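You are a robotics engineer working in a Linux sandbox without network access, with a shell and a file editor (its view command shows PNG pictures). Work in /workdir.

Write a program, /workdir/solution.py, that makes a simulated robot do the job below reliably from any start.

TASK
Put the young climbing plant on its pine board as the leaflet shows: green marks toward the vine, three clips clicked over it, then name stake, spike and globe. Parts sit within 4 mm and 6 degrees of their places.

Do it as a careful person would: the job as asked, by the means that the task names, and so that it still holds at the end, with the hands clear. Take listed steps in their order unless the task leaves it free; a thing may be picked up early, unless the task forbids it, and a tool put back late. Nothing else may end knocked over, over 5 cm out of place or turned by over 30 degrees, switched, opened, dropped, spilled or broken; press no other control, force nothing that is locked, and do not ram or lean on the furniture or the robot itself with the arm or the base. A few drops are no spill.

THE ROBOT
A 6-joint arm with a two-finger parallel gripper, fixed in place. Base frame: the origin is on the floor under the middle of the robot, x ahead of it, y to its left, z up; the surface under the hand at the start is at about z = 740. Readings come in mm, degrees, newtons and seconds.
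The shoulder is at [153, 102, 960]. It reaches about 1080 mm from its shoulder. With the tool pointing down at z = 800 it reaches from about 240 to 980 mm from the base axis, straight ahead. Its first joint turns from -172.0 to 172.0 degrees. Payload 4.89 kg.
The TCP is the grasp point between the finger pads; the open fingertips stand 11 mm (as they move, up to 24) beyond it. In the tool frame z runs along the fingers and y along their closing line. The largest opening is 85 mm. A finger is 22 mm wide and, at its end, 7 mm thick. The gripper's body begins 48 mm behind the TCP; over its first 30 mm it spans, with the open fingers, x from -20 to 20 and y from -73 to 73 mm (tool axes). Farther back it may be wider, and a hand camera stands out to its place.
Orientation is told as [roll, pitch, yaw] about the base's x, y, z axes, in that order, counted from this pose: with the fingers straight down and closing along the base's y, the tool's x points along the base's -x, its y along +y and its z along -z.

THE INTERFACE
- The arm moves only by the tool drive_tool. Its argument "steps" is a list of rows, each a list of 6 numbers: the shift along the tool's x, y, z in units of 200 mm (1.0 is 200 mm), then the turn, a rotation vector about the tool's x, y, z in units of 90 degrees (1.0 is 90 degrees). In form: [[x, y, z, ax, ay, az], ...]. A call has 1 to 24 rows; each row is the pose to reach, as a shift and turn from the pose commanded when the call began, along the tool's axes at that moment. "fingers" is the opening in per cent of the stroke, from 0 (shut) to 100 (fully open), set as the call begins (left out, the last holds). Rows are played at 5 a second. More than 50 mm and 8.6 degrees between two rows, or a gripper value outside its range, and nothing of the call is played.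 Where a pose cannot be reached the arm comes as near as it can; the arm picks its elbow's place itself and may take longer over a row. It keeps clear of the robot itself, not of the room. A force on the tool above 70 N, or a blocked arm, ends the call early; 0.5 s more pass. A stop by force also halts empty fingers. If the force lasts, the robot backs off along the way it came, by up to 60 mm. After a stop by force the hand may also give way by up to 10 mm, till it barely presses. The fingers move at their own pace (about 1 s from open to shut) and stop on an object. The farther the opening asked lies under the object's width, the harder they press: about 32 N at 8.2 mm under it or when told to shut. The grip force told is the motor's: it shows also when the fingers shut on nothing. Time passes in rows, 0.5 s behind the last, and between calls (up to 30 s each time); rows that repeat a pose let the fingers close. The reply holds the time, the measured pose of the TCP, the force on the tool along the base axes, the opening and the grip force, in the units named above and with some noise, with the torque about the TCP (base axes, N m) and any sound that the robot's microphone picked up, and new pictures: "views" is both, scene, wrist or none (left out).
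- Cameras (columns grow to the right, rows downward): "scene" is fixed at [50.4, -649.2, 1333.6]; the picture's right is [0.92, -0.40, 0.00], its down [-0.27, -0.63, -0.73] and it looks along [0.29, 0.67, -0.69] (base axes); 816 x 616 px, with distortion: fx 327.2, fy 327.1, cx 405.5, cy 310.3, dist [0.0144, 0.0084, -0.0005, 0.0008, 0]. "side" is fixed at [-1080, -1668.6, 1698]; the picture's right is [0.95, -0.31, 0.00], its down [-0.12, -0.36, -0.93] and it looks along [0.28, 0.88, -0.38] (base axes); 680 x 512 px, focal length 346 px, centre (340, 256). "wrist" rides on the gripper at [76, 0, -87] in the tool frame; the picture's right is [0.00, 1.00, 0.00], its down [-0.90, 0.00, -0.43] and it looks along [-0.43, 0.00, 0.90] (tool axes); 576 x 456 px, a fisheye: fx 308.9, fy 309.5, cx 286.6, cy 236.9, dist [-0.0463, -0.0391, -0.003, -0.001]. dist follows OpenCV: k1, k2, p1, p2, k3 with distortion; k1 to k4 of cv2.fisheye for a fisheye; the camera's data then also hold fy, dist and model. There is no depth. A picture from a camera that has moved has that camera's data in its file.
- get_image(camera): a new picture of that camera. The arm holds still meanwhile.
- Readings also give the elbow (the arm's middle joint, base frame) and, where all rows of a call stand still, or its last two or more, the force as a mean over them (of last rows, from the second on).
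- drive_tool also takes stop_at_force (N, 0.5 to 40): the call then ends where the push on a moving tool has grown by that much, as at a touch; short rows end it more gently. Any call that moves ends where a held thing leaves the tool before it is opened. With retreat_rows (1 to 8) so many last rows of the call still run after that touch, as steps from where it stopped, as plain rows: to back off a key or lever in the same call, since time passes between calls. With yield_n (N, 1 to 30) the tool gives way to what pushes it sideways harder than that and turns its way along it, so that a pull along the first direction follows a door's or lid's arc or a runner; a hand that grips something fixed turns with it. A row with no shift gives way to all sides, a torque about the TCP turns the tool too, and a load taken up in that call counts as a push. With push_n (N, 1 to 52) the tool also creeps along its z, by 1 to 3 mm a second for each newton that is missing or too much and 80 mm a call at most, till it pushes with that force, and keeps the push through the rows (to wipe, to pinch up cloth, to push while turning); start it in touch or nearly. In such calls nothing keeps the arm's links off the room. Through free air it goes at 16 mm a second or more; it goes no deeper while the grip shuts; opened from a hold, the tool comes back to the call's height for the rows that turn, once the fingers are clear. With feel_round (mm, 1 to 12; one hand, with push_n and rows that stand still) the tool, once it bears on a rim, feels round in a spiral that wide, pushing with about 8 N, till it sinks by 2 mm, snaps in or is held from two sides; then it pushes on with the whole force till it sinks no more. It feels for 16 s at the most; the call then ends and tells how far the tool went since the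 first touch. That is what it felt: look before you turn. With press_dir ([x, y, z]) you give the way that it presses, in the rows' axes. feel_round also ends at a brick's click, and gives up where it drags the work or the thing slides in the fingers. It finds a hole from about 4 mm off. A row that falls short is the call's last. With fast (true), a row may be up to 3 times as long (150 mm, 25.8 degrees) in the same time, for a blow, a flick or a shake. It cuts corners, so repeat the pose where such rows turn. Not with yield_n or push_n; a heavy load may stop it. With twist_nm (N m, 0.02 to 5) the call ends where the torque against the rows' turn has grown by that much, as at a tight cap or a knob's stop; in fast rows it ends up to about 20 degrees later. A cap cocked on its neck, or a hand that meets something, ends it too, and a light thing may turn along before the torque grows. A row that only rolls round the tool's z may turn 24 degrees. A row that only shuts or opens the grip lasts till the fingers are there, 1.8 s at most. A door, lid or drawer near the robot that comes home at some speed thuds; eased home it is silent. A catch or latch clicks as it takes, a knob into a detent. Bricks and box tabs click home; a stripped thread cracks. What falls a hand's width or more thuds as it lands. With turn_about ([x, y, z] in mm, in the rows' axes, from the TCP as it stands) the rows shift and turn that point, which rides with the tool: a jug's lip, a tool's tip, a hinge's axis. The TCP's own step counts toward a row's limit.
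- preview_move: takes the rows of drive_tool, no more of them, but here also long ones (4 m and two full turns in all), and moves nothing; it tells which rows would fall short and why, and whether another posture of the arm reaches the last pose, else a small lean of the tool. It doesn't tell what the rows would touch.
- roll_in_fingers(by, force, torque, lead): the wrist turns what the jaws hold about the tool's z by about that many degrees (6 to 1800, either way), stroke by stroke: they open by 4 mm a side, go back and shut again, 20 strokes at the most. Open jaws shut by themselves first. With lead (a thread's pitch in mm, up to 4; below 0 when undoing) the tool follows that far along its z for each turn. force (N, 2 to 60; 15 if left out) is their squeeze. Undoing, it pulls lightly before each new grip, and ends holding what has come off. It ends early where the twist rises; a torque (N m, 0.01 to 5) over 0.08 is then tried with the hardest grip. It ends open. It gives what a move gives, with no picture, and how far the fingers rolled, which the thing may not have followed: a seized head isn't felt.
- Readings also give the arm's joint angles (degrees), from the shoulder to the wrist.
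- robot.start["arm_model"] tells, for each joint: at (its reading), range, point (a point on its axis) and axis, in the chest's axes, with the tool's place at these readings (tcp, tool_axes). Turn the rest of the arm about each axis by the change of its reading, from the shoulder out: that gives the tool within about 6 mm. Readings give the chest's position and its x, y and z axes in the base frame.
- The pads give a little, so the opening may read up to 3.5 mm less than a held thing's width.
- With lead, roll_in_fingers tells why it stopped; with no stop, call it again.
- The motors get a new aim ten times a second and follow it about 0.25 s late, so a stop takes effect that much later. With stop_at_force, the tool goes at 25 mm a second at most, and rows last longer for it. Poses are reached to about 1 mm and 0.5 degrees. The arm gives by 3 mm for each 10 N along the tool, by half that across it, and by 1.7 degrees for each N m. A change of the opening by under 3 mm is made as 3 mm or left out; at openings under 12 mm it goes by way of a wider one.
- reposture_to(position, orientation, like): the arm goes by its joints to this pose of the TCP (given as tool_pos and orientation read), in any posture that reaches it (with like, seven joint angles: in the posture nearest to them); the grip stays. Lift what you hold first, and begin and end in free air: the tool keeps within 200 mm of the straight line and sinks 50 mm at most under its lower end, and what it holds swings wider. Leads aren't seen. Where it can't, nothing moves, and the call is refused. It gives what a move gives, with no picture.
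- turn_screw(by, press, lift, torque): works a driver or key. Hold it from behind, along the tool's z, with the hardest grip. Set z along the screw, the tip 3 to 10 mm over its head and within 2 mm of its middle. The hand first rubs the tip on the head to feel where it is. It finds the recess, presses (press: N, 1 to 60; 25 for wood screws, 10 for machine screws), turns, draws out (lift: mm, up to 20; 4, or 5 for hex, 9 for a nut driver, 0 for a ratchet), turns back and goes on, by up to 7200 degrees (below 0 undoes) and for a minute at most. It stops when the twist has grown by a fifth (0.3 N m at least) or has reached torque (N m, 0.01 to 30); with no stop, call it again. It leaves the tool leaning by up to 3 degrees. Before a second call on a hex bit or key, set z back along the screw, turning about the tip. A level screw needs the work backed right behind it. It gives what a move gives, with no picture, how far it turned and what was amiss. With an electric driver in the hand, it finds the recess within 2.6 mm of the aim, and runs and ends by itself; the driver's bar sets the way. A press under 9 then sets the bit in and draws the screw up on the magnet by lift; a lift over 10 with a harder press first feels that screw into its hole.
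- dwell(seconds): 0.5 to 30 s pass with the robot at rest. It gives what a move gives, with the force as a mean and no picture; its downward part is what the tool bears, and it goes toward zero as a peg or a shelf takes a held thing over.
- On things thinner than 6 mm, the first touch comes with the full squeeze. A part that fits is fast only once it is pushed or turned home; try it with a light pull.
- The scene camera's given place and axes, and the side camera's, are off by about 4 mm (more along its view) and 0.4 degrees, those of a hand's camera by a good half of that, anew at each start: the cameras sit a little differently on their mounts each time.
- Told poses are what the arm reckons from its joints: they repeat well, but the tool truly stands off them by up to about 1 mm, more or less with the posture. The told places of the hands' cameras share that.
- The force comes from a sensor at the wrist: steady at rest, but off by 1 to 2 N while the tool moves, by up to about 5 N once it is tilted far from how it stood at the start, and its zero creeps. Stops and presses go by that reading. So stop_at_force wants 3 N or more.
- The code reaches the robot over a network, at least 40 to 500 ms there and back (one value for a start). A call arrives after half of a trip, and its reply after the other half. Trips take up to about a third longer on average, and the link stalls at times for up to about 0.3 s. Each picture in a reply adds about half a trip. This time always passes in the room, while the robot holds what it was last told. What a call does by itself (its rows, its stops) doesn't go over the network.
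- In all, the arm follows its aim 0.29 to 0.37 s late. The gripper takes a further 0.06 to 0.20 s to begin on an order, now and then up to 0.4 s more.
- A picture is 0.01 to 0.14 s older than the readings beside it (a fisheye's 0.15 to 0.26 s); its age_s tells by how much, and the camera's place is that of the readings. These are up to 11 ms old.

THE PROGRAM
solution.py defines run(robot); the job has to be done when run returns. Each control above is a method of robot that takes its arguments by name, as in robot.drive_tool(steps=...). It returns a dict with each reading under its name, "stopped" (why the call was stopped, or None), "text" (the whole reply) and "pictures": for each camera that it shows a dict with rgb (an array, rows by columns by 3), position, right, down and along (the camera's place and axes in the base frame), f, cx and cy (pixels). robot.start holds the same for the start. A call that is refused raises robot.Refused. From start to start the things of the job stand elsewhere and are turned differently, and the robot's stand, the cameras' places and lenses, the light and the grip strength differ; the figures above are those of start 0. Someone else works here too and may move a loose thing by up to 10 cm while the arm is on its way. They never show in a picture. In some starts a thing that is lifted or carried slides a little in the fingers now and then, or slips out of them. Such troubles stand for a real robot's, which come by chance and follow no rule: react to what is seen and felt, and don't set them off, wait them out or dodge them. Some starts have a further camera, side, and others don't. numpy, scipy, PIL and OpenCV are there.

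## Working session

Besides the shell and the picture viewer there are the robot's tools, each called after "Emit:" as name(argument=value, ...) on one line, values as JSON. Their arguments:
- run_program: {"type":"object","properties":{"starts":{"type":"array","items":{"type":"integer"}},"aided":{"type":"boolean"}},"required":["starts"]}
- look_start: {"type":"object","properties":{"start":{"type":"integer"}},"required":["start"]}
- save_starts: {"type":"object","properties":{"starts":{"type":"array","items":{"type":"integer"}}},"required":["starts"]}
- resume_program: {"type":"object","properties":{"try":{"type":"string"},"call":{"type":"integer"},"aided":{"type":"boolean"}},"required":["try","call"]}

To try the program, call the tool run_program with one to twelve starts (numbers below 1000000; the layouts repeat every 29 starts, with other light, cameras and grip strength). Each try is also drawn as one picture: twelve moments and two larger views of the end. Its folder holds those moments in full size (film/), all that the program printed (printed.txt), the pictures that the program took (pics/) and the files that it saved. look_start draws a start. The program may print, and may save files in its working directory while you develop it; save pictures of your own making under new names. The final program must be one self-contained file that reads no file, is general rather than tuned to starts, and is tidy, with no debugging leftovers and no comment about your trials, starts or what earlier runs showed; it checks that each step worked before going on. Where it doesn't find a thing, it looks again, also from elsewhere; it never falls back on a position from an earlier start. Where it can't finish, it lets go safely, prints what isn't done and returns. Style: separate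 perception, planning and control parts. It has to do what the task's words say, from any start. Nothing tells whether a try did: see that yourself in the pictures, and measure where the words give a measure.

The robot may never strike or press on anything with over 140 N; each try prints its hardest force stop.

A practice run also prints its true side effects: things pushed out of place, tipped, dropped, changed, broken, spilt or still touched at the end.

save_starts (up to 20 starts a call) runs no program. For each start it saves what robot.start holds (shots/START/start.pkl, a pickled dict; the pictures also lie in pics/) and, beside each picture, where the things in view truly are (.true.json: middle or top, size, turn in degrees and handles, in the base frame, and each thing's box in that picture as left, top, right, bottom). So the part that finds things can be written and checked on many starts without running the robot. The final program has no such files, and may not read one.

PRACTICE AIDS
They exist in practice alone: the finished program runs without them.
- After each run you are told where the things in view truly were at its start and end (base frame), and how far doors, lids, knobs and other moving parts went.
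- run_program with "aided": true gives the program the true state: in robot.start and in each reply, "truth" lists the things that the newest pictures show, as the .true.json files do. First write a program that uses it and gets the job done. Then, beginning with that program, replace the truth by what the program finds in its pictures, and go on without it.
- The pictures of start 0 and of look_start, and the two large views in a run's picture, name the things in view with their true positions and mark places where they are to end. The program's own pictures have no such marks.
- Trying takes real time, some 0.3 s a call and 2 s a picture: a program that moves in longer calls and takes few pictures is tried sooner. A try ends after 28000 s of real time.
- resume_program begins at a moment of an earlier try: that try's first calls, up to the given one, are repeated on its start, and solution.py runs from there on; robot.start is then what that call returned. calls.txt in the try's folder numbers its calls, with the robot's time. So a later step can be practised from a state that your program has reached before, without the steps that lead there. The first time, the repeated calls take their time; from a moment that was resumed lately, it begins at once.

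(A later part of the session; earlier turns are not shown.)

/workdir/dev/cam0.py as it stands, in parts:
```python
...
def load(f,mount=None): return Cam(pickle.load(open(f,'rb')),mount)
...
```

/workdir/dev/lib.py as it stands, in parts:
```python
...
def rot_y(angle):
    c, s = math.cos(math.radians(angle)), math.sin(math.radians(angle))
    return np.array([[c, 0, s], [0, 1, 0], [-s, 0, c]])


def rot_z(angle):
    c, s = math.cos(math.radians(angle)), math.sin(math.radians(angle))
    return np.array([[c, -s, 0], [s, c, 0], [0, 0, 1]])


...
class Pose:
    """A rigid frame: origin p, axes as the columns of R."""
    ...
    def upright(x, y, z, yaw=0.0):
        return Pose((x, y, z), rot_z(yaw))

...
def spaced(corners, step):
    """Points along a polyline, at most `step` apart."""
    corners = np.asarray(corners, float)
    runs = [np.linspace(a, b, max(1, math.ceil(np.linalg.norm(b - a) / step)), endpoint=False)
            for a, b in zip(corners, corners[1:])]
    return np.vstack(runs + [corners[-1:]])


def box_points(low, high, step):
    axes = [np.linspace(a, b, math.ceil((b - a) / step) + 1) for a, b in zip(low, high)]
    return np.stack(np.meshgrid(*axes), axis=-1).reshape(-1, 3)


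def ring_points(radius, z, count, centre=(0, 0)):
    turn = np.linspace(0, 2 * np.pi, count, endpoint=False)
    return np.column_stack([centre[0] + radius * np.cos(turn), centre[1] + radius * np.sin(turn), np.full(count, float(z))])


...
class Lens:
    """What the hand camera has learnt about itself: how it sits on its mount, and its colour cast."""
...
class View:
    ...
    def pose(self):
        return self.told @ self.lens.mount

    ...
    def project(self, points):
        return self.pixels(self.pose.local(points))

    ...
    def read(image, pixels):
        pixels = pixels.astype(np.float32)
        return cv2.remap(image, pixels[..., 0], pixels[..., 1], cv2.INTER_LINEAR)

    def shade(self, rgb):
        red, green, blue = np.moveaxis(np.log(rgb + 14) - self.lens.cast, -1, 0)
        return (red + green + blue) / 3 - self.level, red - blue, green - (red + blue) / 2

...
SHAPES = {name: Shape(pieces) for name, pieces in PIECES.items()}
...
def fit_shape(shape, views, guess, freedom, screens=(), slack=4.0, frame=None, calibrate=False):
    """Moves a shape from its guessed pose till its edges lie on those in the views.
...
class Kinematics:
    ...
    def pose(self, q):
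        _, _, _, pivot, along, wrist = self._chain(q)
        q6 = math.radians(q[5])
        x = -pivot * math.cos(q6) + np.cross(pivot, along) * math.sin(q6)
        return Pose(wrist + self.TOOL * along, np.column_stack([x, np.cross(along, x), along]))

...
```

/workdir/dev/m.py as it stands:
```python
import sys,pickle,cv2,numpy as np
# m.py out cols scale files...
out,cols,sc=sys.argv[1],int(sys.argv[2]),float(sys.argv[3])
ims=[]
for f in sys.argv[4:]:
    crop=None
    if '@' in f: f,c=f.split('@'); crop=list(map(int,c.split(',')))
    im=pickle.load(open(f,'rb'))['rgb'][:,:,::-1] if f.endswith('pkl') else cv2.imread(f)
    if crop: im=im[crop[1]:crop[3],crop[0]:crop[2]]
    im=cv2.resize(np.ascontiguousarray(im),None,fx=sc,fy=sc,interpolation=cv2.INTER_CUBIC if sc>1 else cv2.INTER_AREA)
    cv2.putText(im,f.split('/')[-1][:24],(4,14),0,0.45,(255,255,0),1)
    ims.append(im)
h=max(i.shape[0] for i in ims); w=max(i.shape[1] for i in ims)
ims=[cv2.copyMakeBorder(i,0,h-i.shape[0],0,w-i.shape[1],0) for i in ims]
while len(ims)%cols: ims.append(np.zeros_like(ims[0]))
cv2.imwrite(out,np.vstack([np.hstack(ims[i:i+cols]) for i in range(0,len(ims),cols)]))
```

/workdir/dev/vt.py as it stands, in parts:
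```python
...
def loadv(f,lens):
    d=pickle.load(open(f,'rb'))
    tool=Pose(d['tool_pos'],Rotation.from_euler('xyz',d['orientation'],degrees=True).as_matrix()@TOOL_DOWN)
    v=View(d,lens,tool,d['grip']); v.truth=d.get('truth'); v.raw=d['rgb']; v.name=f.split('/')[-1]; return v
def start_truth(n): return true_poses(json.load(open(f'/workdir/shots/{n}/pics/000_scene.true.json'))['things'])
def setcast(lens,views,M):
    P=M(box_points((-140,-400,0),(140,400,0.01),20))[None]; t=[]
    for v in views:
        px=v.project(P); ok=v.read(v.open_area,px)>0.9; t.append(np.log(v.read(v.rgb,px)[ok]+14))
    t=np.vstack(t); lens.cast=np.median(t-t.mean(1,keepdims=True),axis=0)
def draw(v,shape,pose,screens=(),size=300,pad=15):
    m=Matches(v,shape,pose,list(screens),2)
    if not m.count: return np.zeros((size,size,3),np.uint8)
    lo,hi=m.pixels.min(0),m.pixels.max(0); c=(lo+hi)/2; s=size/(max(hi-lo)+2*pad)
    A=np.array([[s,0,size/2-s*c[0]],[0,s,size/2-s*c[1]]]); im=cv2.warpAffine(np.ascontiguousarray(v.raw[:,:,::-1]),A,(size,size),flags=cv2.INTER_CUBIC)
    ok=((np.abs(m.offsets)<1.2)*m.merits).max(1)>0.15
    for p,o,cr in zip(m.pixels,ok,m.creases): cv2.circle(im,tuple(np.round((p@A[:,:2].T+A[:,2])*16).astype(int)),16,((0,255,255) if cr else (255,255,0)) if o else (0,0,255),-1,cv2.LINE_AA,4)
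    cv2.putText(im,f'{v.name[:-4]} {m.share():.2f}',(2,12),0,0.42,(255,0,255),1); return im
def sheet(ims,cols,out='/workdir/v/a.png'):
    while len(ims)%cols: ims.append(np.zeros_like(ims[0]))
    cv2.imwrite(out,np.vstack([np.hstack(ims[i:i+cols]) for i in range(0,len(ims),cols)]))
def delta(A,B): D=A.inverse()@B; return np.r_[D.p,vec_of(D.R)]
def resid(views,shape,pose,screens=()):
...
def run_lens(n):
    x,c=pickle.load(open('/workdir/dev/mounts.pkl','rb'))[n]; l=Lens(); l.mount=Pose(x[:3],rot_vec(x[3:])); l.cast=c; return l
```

```bash
cd /workdir && cat > dev/t9.py <<'EOF'
from vt import *
out=pickle.load(open('dev/mounts.pkl','rb'))
for D in sorted(glob.glob('runs/029_*')):
    n=int(D.split('start')[1]); W=start_truth(n); lens=run_lens(n); lens.mount=Pose()
    V=[loadv(f,lens) for f in sorted(glob.glob(D+'/pot?.pkl'))]
    s=fit_shape(SHAPES['pot'],V,W['pot'],(5,5,3,0.01,0.01,5),slack=4,calibrate=True); out[n]=(delta(Pose(),lens.mount),lens.cast)
lens=Lens(); setcast(lens,[loadv('runs/020_start0/'+f+'.pkl',lens) for f in('pot0','pot1','b0')],start_truth(0)['mat'])
V=[loadv(f,lens) for f in sorted(glob.glob('runs/020_start0/pot?.pkl'))]+[loadv('runs/020_start0/b2.pkl',lens)]
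s=fit_shape(SHAPES['pot'],V[:3],Pose.upright(581.8,-281.2,749,63),(5,5,3,0.01,0.01,5),slack=4,calibrate=True); out[0]=(delta(Pose(),lens.mount),lens.cast); print(out[0],s.pose.p,s.pose.yaw,s.shares)
pickle.dump(out,open('dev/mounts.pkl','wb'))
EOF
python3 dev/t9.py; cat > dev/t10.py <<'EOF'
from vt import *
name=sys.argv[1]; ims=[]
for D in sorted(glob.glob('runs/029_*')):
    n=int(D.split('start')[1]); W=start_truth(n); lens=run_lens(n); W.pop('mat')
    S=[loadv(f,lens) for f in sorted(glob.glob(D+'/s?.pkl'))]
    for k,P in W.items():
        if not k.startswith(name): continue
        V=[loadv(f,lens) for f in glob.glob(D+f'/{k}.pkl')]+S; sh=SHAPES[name]
        scr=[(SHAPES[j.rstrip('012')],Q) for j,Q in W.items() if j!=k]
        t=time.time(); s=fit_shape(sh,V,P,(5,5,3,4,4,5),scr,slack=3)
        print(n,k,delta(P,s.pose),s.shares,s.counts,round(time.time()-t,2),resid(V[:1],sh,s.pose,scr))
        if len(ims)<12: ims.append(draw(V[0],sh,s.pose,scr))
sheet(ims,6,sys.argv[2])
EOF
python3 dev/t10.py clip v/a.png | head -12; python3 dev/t10.py spike v/b.png; python3 dev/t10.py globe v/c.png; python3 dev/m.py v/a.png 1 1 v/a.png v/b.png v/c.png
```

```text
(array([-2.2 ,  0.91,  3.95, -0.09, -0.02, -0.1 ]), array([ 0.08,  0.02, -0.1 ], dtype=float32)) [ 581.2  -280.9   749.64] 63.53739315813079 [0.99 0.97 0.99]
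13 clip0 [-1.75  0.29 -3.08  1.26 -5.88 -1.01] [0.77 0.   0.9  0.45] [154   0  87  67] 0.15 {'green': (0.01, 0.36)}
13 clip1 [ 0.01 -0.3   0.67  0.98  2.4  -0.07] [0.97 0.77 0.89 0.9 ] [113  49  62  44] 0.12 {'green': (-0.01, 0.26)}
13 clip2 [ 0.23  0.45  1.43 -0.46  0.03 -0.11] [0.96 0.8  0.86 0.78] [120  56  69  46] 0.13 {'green': (-0.05, 0.27)}
14 clip0 [-1.09 -1.09 -1.73 -0.91  1.41 -0.63] [0.94 0.8  0.92 0.85 0.67] [118  51  63  52  73] 0.18 {'green': (-0.07, 0.28)}
14 clip1 [ 0.03  0.74 -0.8   1.42  1.81  0.24] [0.97 0.86 0.9  0.94 0.76] [105  46  60  54  46] 0.16 {'green': (0.03, 0.26)}
14 clip2 [ 1.71  0.87 -1.82  1.09  0.77  0.79] [0.99 0.75 0.8  0.78 0.8 ] [124  39  76  47  47] 0.15 {'green': (-0.06, 0.24)}
17 clip0 [ 0.94  1.4  -2.14  0.86  1.67  0.77] [0.97 0.86 0.94 0.88 0.73] [114  74  49  68  49] 0.18 {'green': (0.05, 0.27)}
17 clip1 [-0.25 -1.03 -1.1  -0.69  0.45 -0.04] [0.98 0.87 0.95 0.91 0.75] [167  76  48  74  55] 0.19 {'green': (-0.07, 0.24)}
17 clip2 [-0.38  1.49 -3.67  2.14  3.09  0.64] [0.85 0.   0.   0.9  0.88] [112   0   0  68  66] 0.13 {'green': (0.0, 0.35)}
18 clip0 [ 0.04 -0.44 -0.87 -1.21  1.04 -0.85] [0.97 0.82 0.82 0.79] [117  76  51  71] 0.15 {'green': (-0.09, 0.25)}
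18 clip1 [ 0.39  0.61 -2.11  1.92  1.57  0.91] [1.   0.76 0.85 0.79] [121  59  81  48] 0.11 {'green': (-0.0, 0.25)}
18 clip2 [ 0.34  0.03 -2.23  1.04  1.89  0.6 ] [0.96 0.84 0.89 0.92] [125  59  77  47] 0.11 {'green': (-0.06, 0.23)}
13 spike [ 2.52 -1.11 -5.53 -1.48 -3.74 -4.24] [0.64 0.   0.76 0.41] [123   0  55  42] 0.12 {'clay': (-0.08, 0.33)}
14 spike [-4.68 -3.77 -2.18  0.91 -2.36  0.15] [0.   0.   0.08 0.1  0.04] [136   0  16  45  55] 0.11 {}
17 spike [ 1.12  1.98 -1.39  1.56 -0.52  0.98] [0.98 0.37 1.   1.   0.98] [51 51 58 43 58] 0.13 {'clay': (0.04, 0.36)}
18 spike [-0.29 -0.63 -1.15 -0.5  -0.5   1.42] [1.   0.91 1.   1.  ] [50 48 56 26] 0.1 {'clay': (0.03, 0.14)}
21 spike [ 1.16 -0.65 -1.73 -0.11 -1.07 -1.66] [0.98 0.71 0.88 0.91] [130  48  57  42] 0.11 {'clay': (0.15, 0.22)}
28 spike [10.28 -7.6  -5.93 -7.91 -9.22 -2.48] [0.48 0.93 0.79 0.69 0.15] [48 30 52 25 58] 0.12 {'clay': (-0.29, 0.32)}
5 spike [ 1.11 -0.6  -1.55  0.37 -1.28 -1.18] [0.98 0.3  0.64 1.   0.99] [51 53 59 30 59] 0.13 {'clay': (-0.0, 0.24)}
9 spike [ 0.8  -1.54 -2.57 -0.86 -0.72 -2.96] [1.   0.76 0.85 0.89 0.91] [50 50 46 26 58] 0.12 {'clay': (0.07, 0.15)}
13 globe [ 0.1  -0.19 -2.09  1.05  0.9   3.27] [0.93 0.61 0.67 0.86] [162  39  54  59] 0.14 {'blue': (-0.13, 0.43)}
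14 globe [ 0.41  0.32  1.72  0.44 -0.07 -0.04] [0.89 0.64 0.89 0.96 0.99] [83 11 57 61 40] 0.14 {'blue': (-0.01, 0.13)}
17 globe [ 2.71  3.   -1.1   2.37 -1.3   2.  ] [0.98 0.   0.8  0.85 0.97] [81  0 49 61 39] 0.14 {'blue': (0.11, 0.28)}
18 globe [-0.21  0.53 -0.63  0.53 -0.78  0.71] [0.98 0.87 0.95 0.98] [137  47  56  55] 0.13 {'blue': (-0.01, 0.3)}
21 globe [-0.13  0.12 -1.59  0.92  0.58  1.26] [0.94 1.   0.93 0.8 ] [161  10  56  59] 0.18 {'blue': (-0.09, 0.29)}
28 globe [ 1.69  0.32 -0.86  0.55 -0.89 -2.13] [0.94 1.   0.96 0.95 0.99] [83 13 54 59 44] 0.2 {'blue': (-0.04, 0.21)}
5 globe [-1.66 -2.74 -1.6  -0.66  0.3  -1.9 ] [0.97 0.   1.   0.9  1.  ] [135   0  54  60  59] 0.2 {'blue': (-0.14, 0.28)}
9 globe [ 1.16  0.14  0.73  0.53 -1.33  1.08] [1.   1.   1.   0.98 1.  ] [84 16 54 58 39] 0.21 {'blue': (0.05, 0.21)}
```

View /workdir/v/a.png

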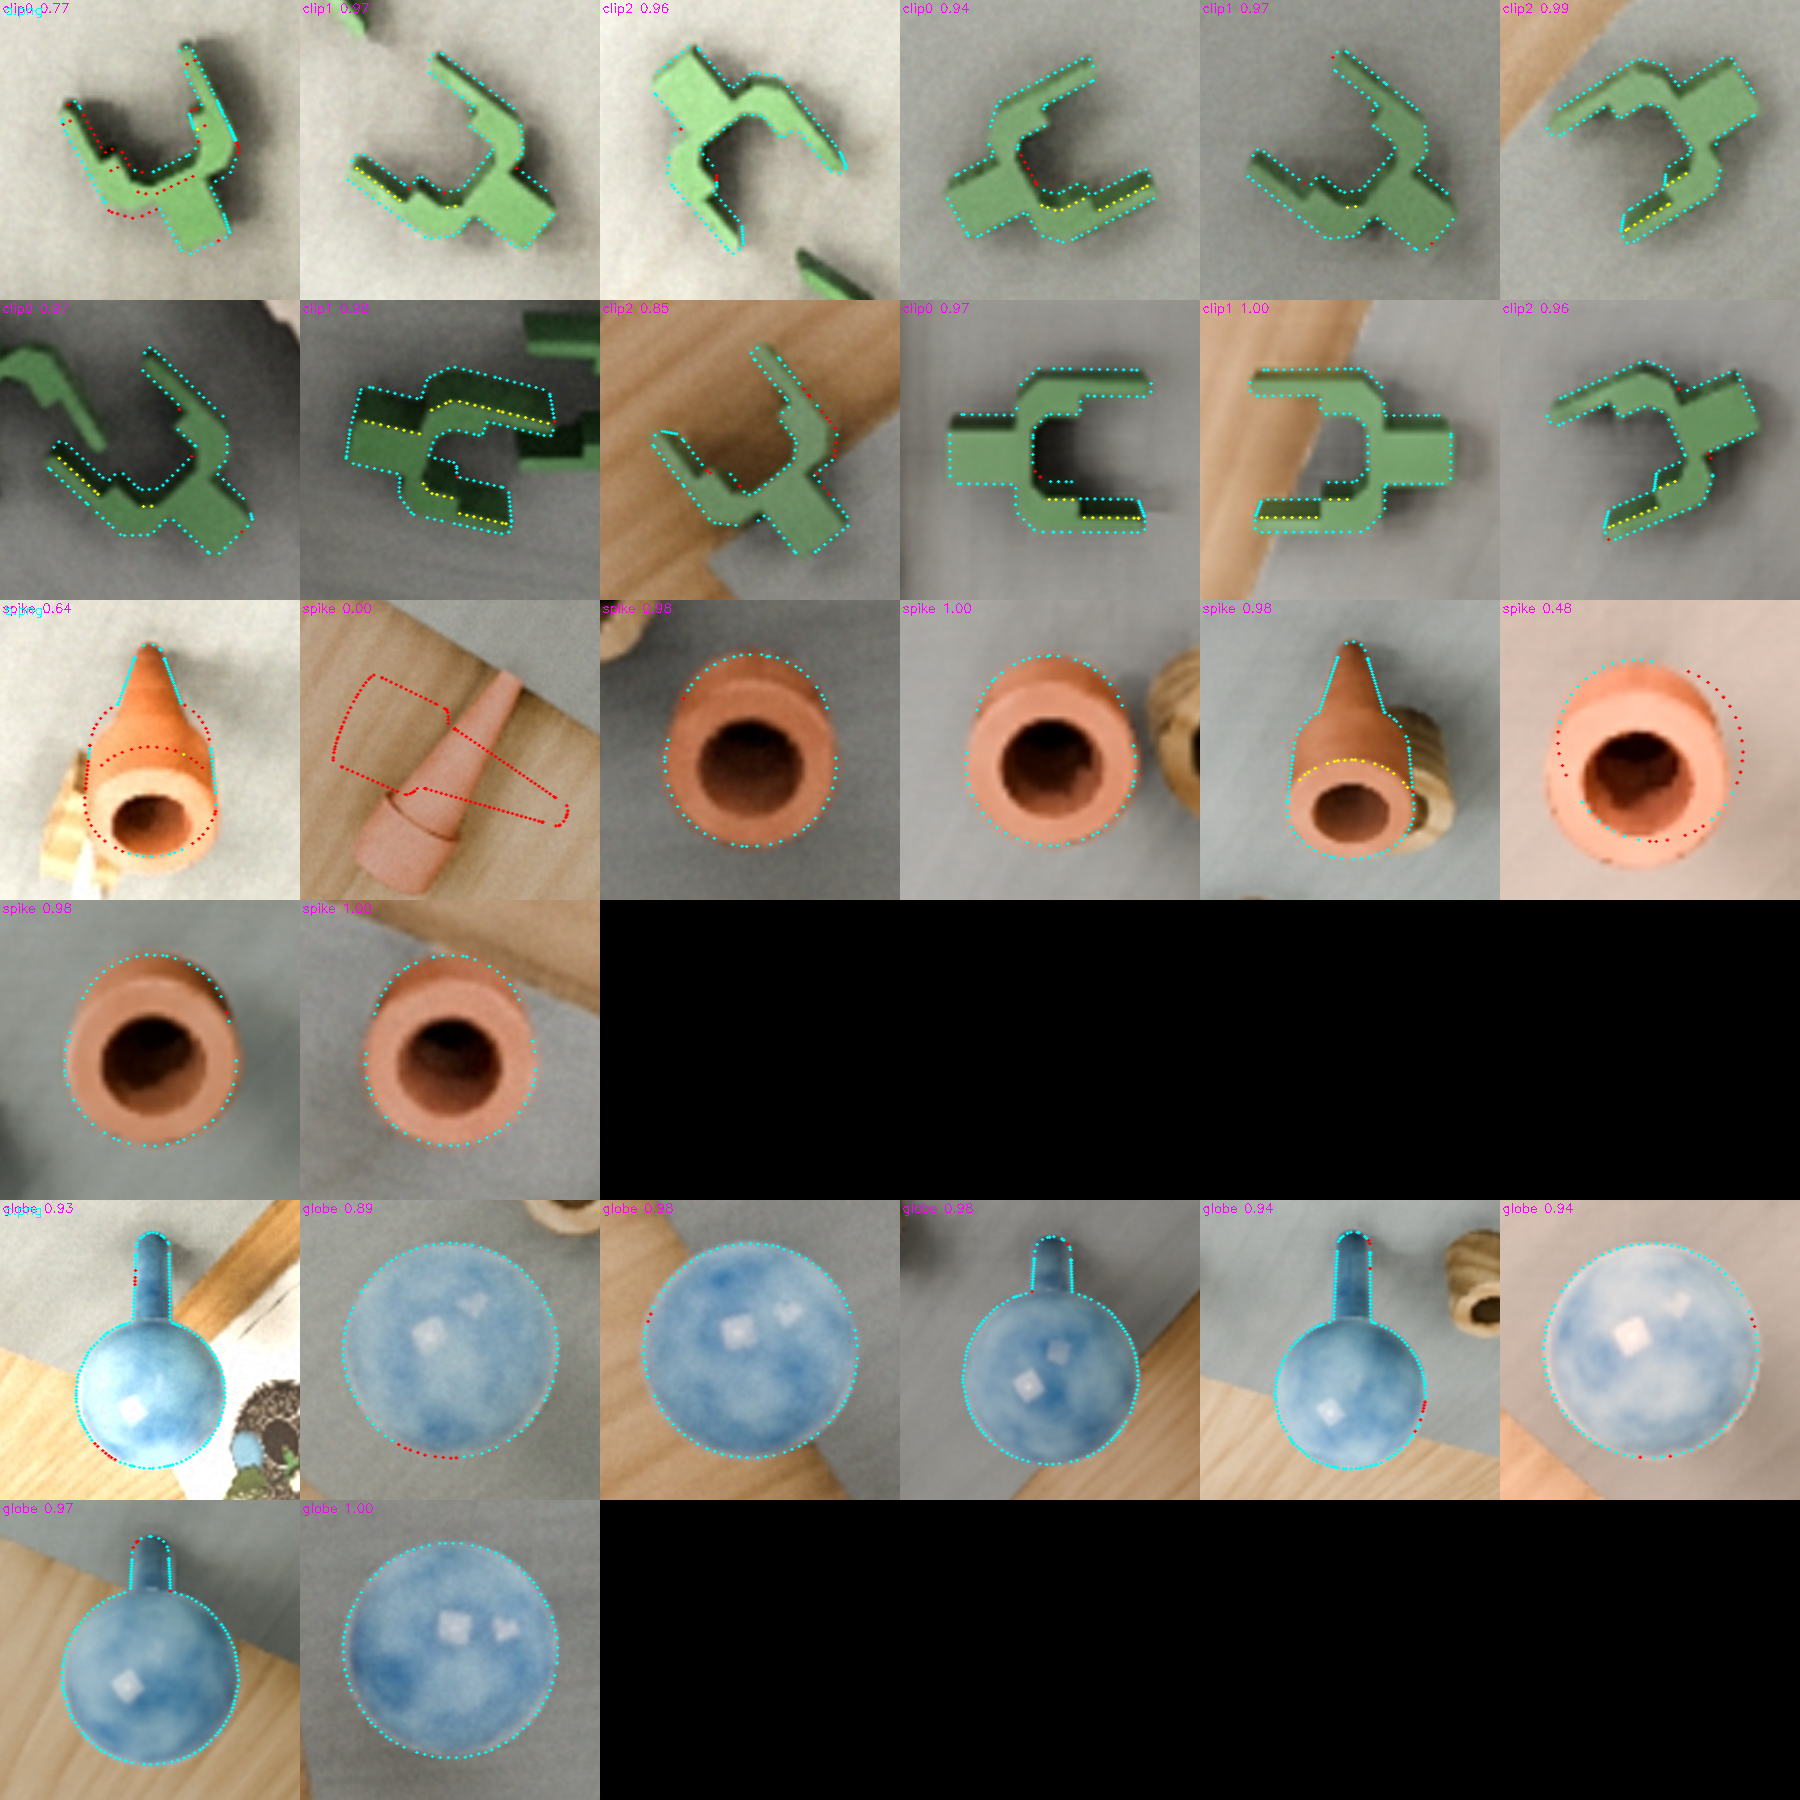

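```bash
cd /workdir && cat > dev/t11.py <<'EOF'
from vt import *
for D in sorted(glob.glob('runs/029_*')):
    n=int(D.split('start')[1]); W=start_truth(n); lens=run_lens(n); M=W['mat']
    if n not in(13,14,17,28,21): continue
    V=[loadv(f,lens) for f in [D+'/spike.pkl',D+'/s2.pkl']]
    sp=W['spike']
    if n==14: sp=Pose((450,-717,754),rot_z(-176+90)@rot_y(89))@Pose((0,0,-39))
    pts={'top':sp(ring_points(12,78 if n!=14 else 66,10)),'cone':sp([(0,0,z) for z in (15,25,35,45)]),'wood':M(spaced([(-180,-400,-9),(-180,100,-9)],20)),'wood2':M(spaced([(185,-400,-9),(185,100,-9)],20)),'hold':M(np.vstack([ring_points(13,30,8,(45,-180)),ring_points(13,30,8,(45,-260))])),'mat':M(box_points((-140,-400,0),(140,0,0.01),40))}
    for v in V:
      o=''
      for k,P in pts.items():
        px=v.project(P)[None]; ok=v.read(v.open_area,px)>0.9
        if ok.any(): c=v.read(v.rgb,px)[ok]; o+=f' {k} {np.median(c,0).round().astype(int)} {np.median(np.array(v.shade(c)),1)}'
      print(n,o)
EOF
python3 dev/t11.py
```

```text
13  top [254 222 176] [0.01 0.26 0.02] cone [248 145  80] [-0.37  0.94 -0.01] wood [255 240 196] [0.07 0.17 0.05] wood2 [186 134  70] [-0.52  0.79  0.1 ] hold [180 167 141] [-0.26  0.06  0.02] mat [211 204 186] [-0.06  0.01  0.01]
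13  top [254 231 190] [0.   0.19 0.02] cone [234 129  65] [-0.52  1.07 -0.  ] wood [254 244 200] [0.03 0.15 0.05] wood2 [243 205 140] [-0.14  0.39  0.06] hold [212 184 154] [-0.21  0.14  0.02] mat [235 231 218] [ 0.02 -0.01 -0.  ]
14  top [198 147 122] [ 0.01  0.39 -0.08] cone [198 150 129] [ 0.03  0.34 -0.08] wood [186 163 140] [ 0.06  0.21 -0.02] wood2 [178 149 114] [-0.04  0.36  0.01] hold [152 152 143] [-0.01 -0.    0.  ] mat [141 145 140] [-0.05 -0.01  0.  ]
14  top [205 152 126] [ 0.01  0.37 -0.07] cone [210 165 145] [ 0.08  0.29 -0.08] wood [196 172 146] [ 0.08  0.22 -0.02] wood2 [182 152 122] [-0.05  0.34  0.  ] hold [150 146 131] [-0.08  0.04  0.01] mat [161 162 154] [ 0.01 -0.01 -0.  ]
17  top [186 114  78] [-0.08  0.72 -0.07] cone [180 108  71] [-0.13  0.76 -0.06] wood [193 158 125] [ 0.17  0.34 -0.  ] wood2 [153 115  76] [-0.14  0.56  0.05] hold [120  96  81] [-0.31  0.02  0.02] mat [138 137 131] [ 0.04 -0.01 -0.  ]
17  top [199 137 106] [ 0.02  0.55 -0.07] cone [175 102  65] [-0.25  0.83 -0.06] wood [193 157 123] [0.1  0.37 0.  ] wood2 [171 135  98] [-0.05  0.49  0.03] hold [123 111  94] [-0.22  0.01  0.01] mat [146 142 137] [ 0.01 -0.01 -0.  ]
21  top [219 157 124] [ 0.    0.51 -0.07] cone [171  97  53] [-0.46  0.99 -0.03] wood [210 182 153] [ 0.09  0.27 -0.01] wood2 [196 168 129] [0.   0.35 0.01] hold [146 126 108] [-0.25  0.21  0.01] mat [165 166 162] [ 0.   -0.01 -0.  ]
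21  top [231 175 150] [ 0.08  0.39 -0.07] cone [215 150 117] [-0.07  0.55 -0.07] wood [214 186 157] [ 0.09  0.27 -0.01] wood2 [200 167 130] [-0.02  0.37  0.01] hold [152 141 134] [-0.16  0.04  0.01] mat [169 171 167] [ 0.01 -0.01 -0.  ]
28  top [254 193 163] [ 0.01  0.24 -0.04] cone [254 190 161] [-0.    0.22 -0.04] wood [254 203 170] [ 0.04  0.19 -0.01] wood2 [210 146 103] [-0.3   0.45  0.03] hold [186 167 150] [-0.15 -0.    0.  ] mat [211 187 173] [-0.03 -0.01 -0.  ]
28  top [254 191 164] [ 0.09  0.23 -0.05] cone [238 167 137] [-0.03  0.33 -0.06] wood [245 196 165] [ 0.08  0.19 -0.01] wood2 [225 170 130] [-0.06  0.32  0.  ] hold [184 163 143] [-0.1   0.06  0.  ] mat [205 184 170] [ 0.02 -0.01 -0.  ]
```

```bash
cd /workdir && ls && wc -l src/* dev/*.py && cat dev/mk.sh
```

```text
dev
pics
runs
shots
solution.py
src
start0
v
   182 src/10_geometry.py
   112 src/20_parts.py
   272 src/30_vision.py
   151 src/40_arm.py
   174 src/45_world.py
    55 src/60_control.py
    65 dev/base.py
    36 dev/cal1.py
    38 dev/cam0.py
    33 dev/carve.py
    32 dev/col.py
    68 dev/devlib.py
    22 dev/e1.py
    20 dev/e10.py
    25 dev/e11.py
    18 dev/e12.py
    28 dev/e13.py
    33 dev/e14.py
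    33 dev/e15.py
    37 dev/e16.py
    36 dev/e17.py
    18 dev/e18.py
    25 dev/e19.py
    17 dev/e2.py
    17 dev/e20.py
    28 dev/e21.py
    20 dev/e3.py
    19 dev/e4.py
    23 dev/e5.py
     9 dev/e6.py
    16 dev/e7.py
    23 dev/e8.py
    11 dev/e9.py
    19 dev/fake.py
    40 dev/g3.py
  1014 dev/lib.py
     7 dev/ls.py
    17 dev/ls2.py
    16 dev/m.py
    19 dev/meas.py
    22 dev/meas2.py
     9 dev/meas3.py
    12 dev/meas4.py
    68 dev/pinch.py
    80 dev/pinch2.py
    12 dev/pinch3.py
     4 dev/pp.py
    11 dev/t1.py
    13 dev/t10.py
    14 dev/t11.py
    17 dev/t2.py
    20 dev/t3.py
    50 dev/t4.py
    10 dev/t5.py
    35 dev/t6.py
    20 dev/t7.py
    11 dev/t8.py
    10 dev/t9.py
    36 dev/vt.py
  3282 total
#!/bin/bash
# mk.sh [experiment]: dev/lib.py and solution.py from src/
cd /workdir; cat $(ls src/[0-8]*.py) dev/devlib.py > dev/lib.py
if [ -n "$1" ]; then cat dev/lib.py dev/$1.py > solution.py; else cat src/*.py > solution.py; fi
```

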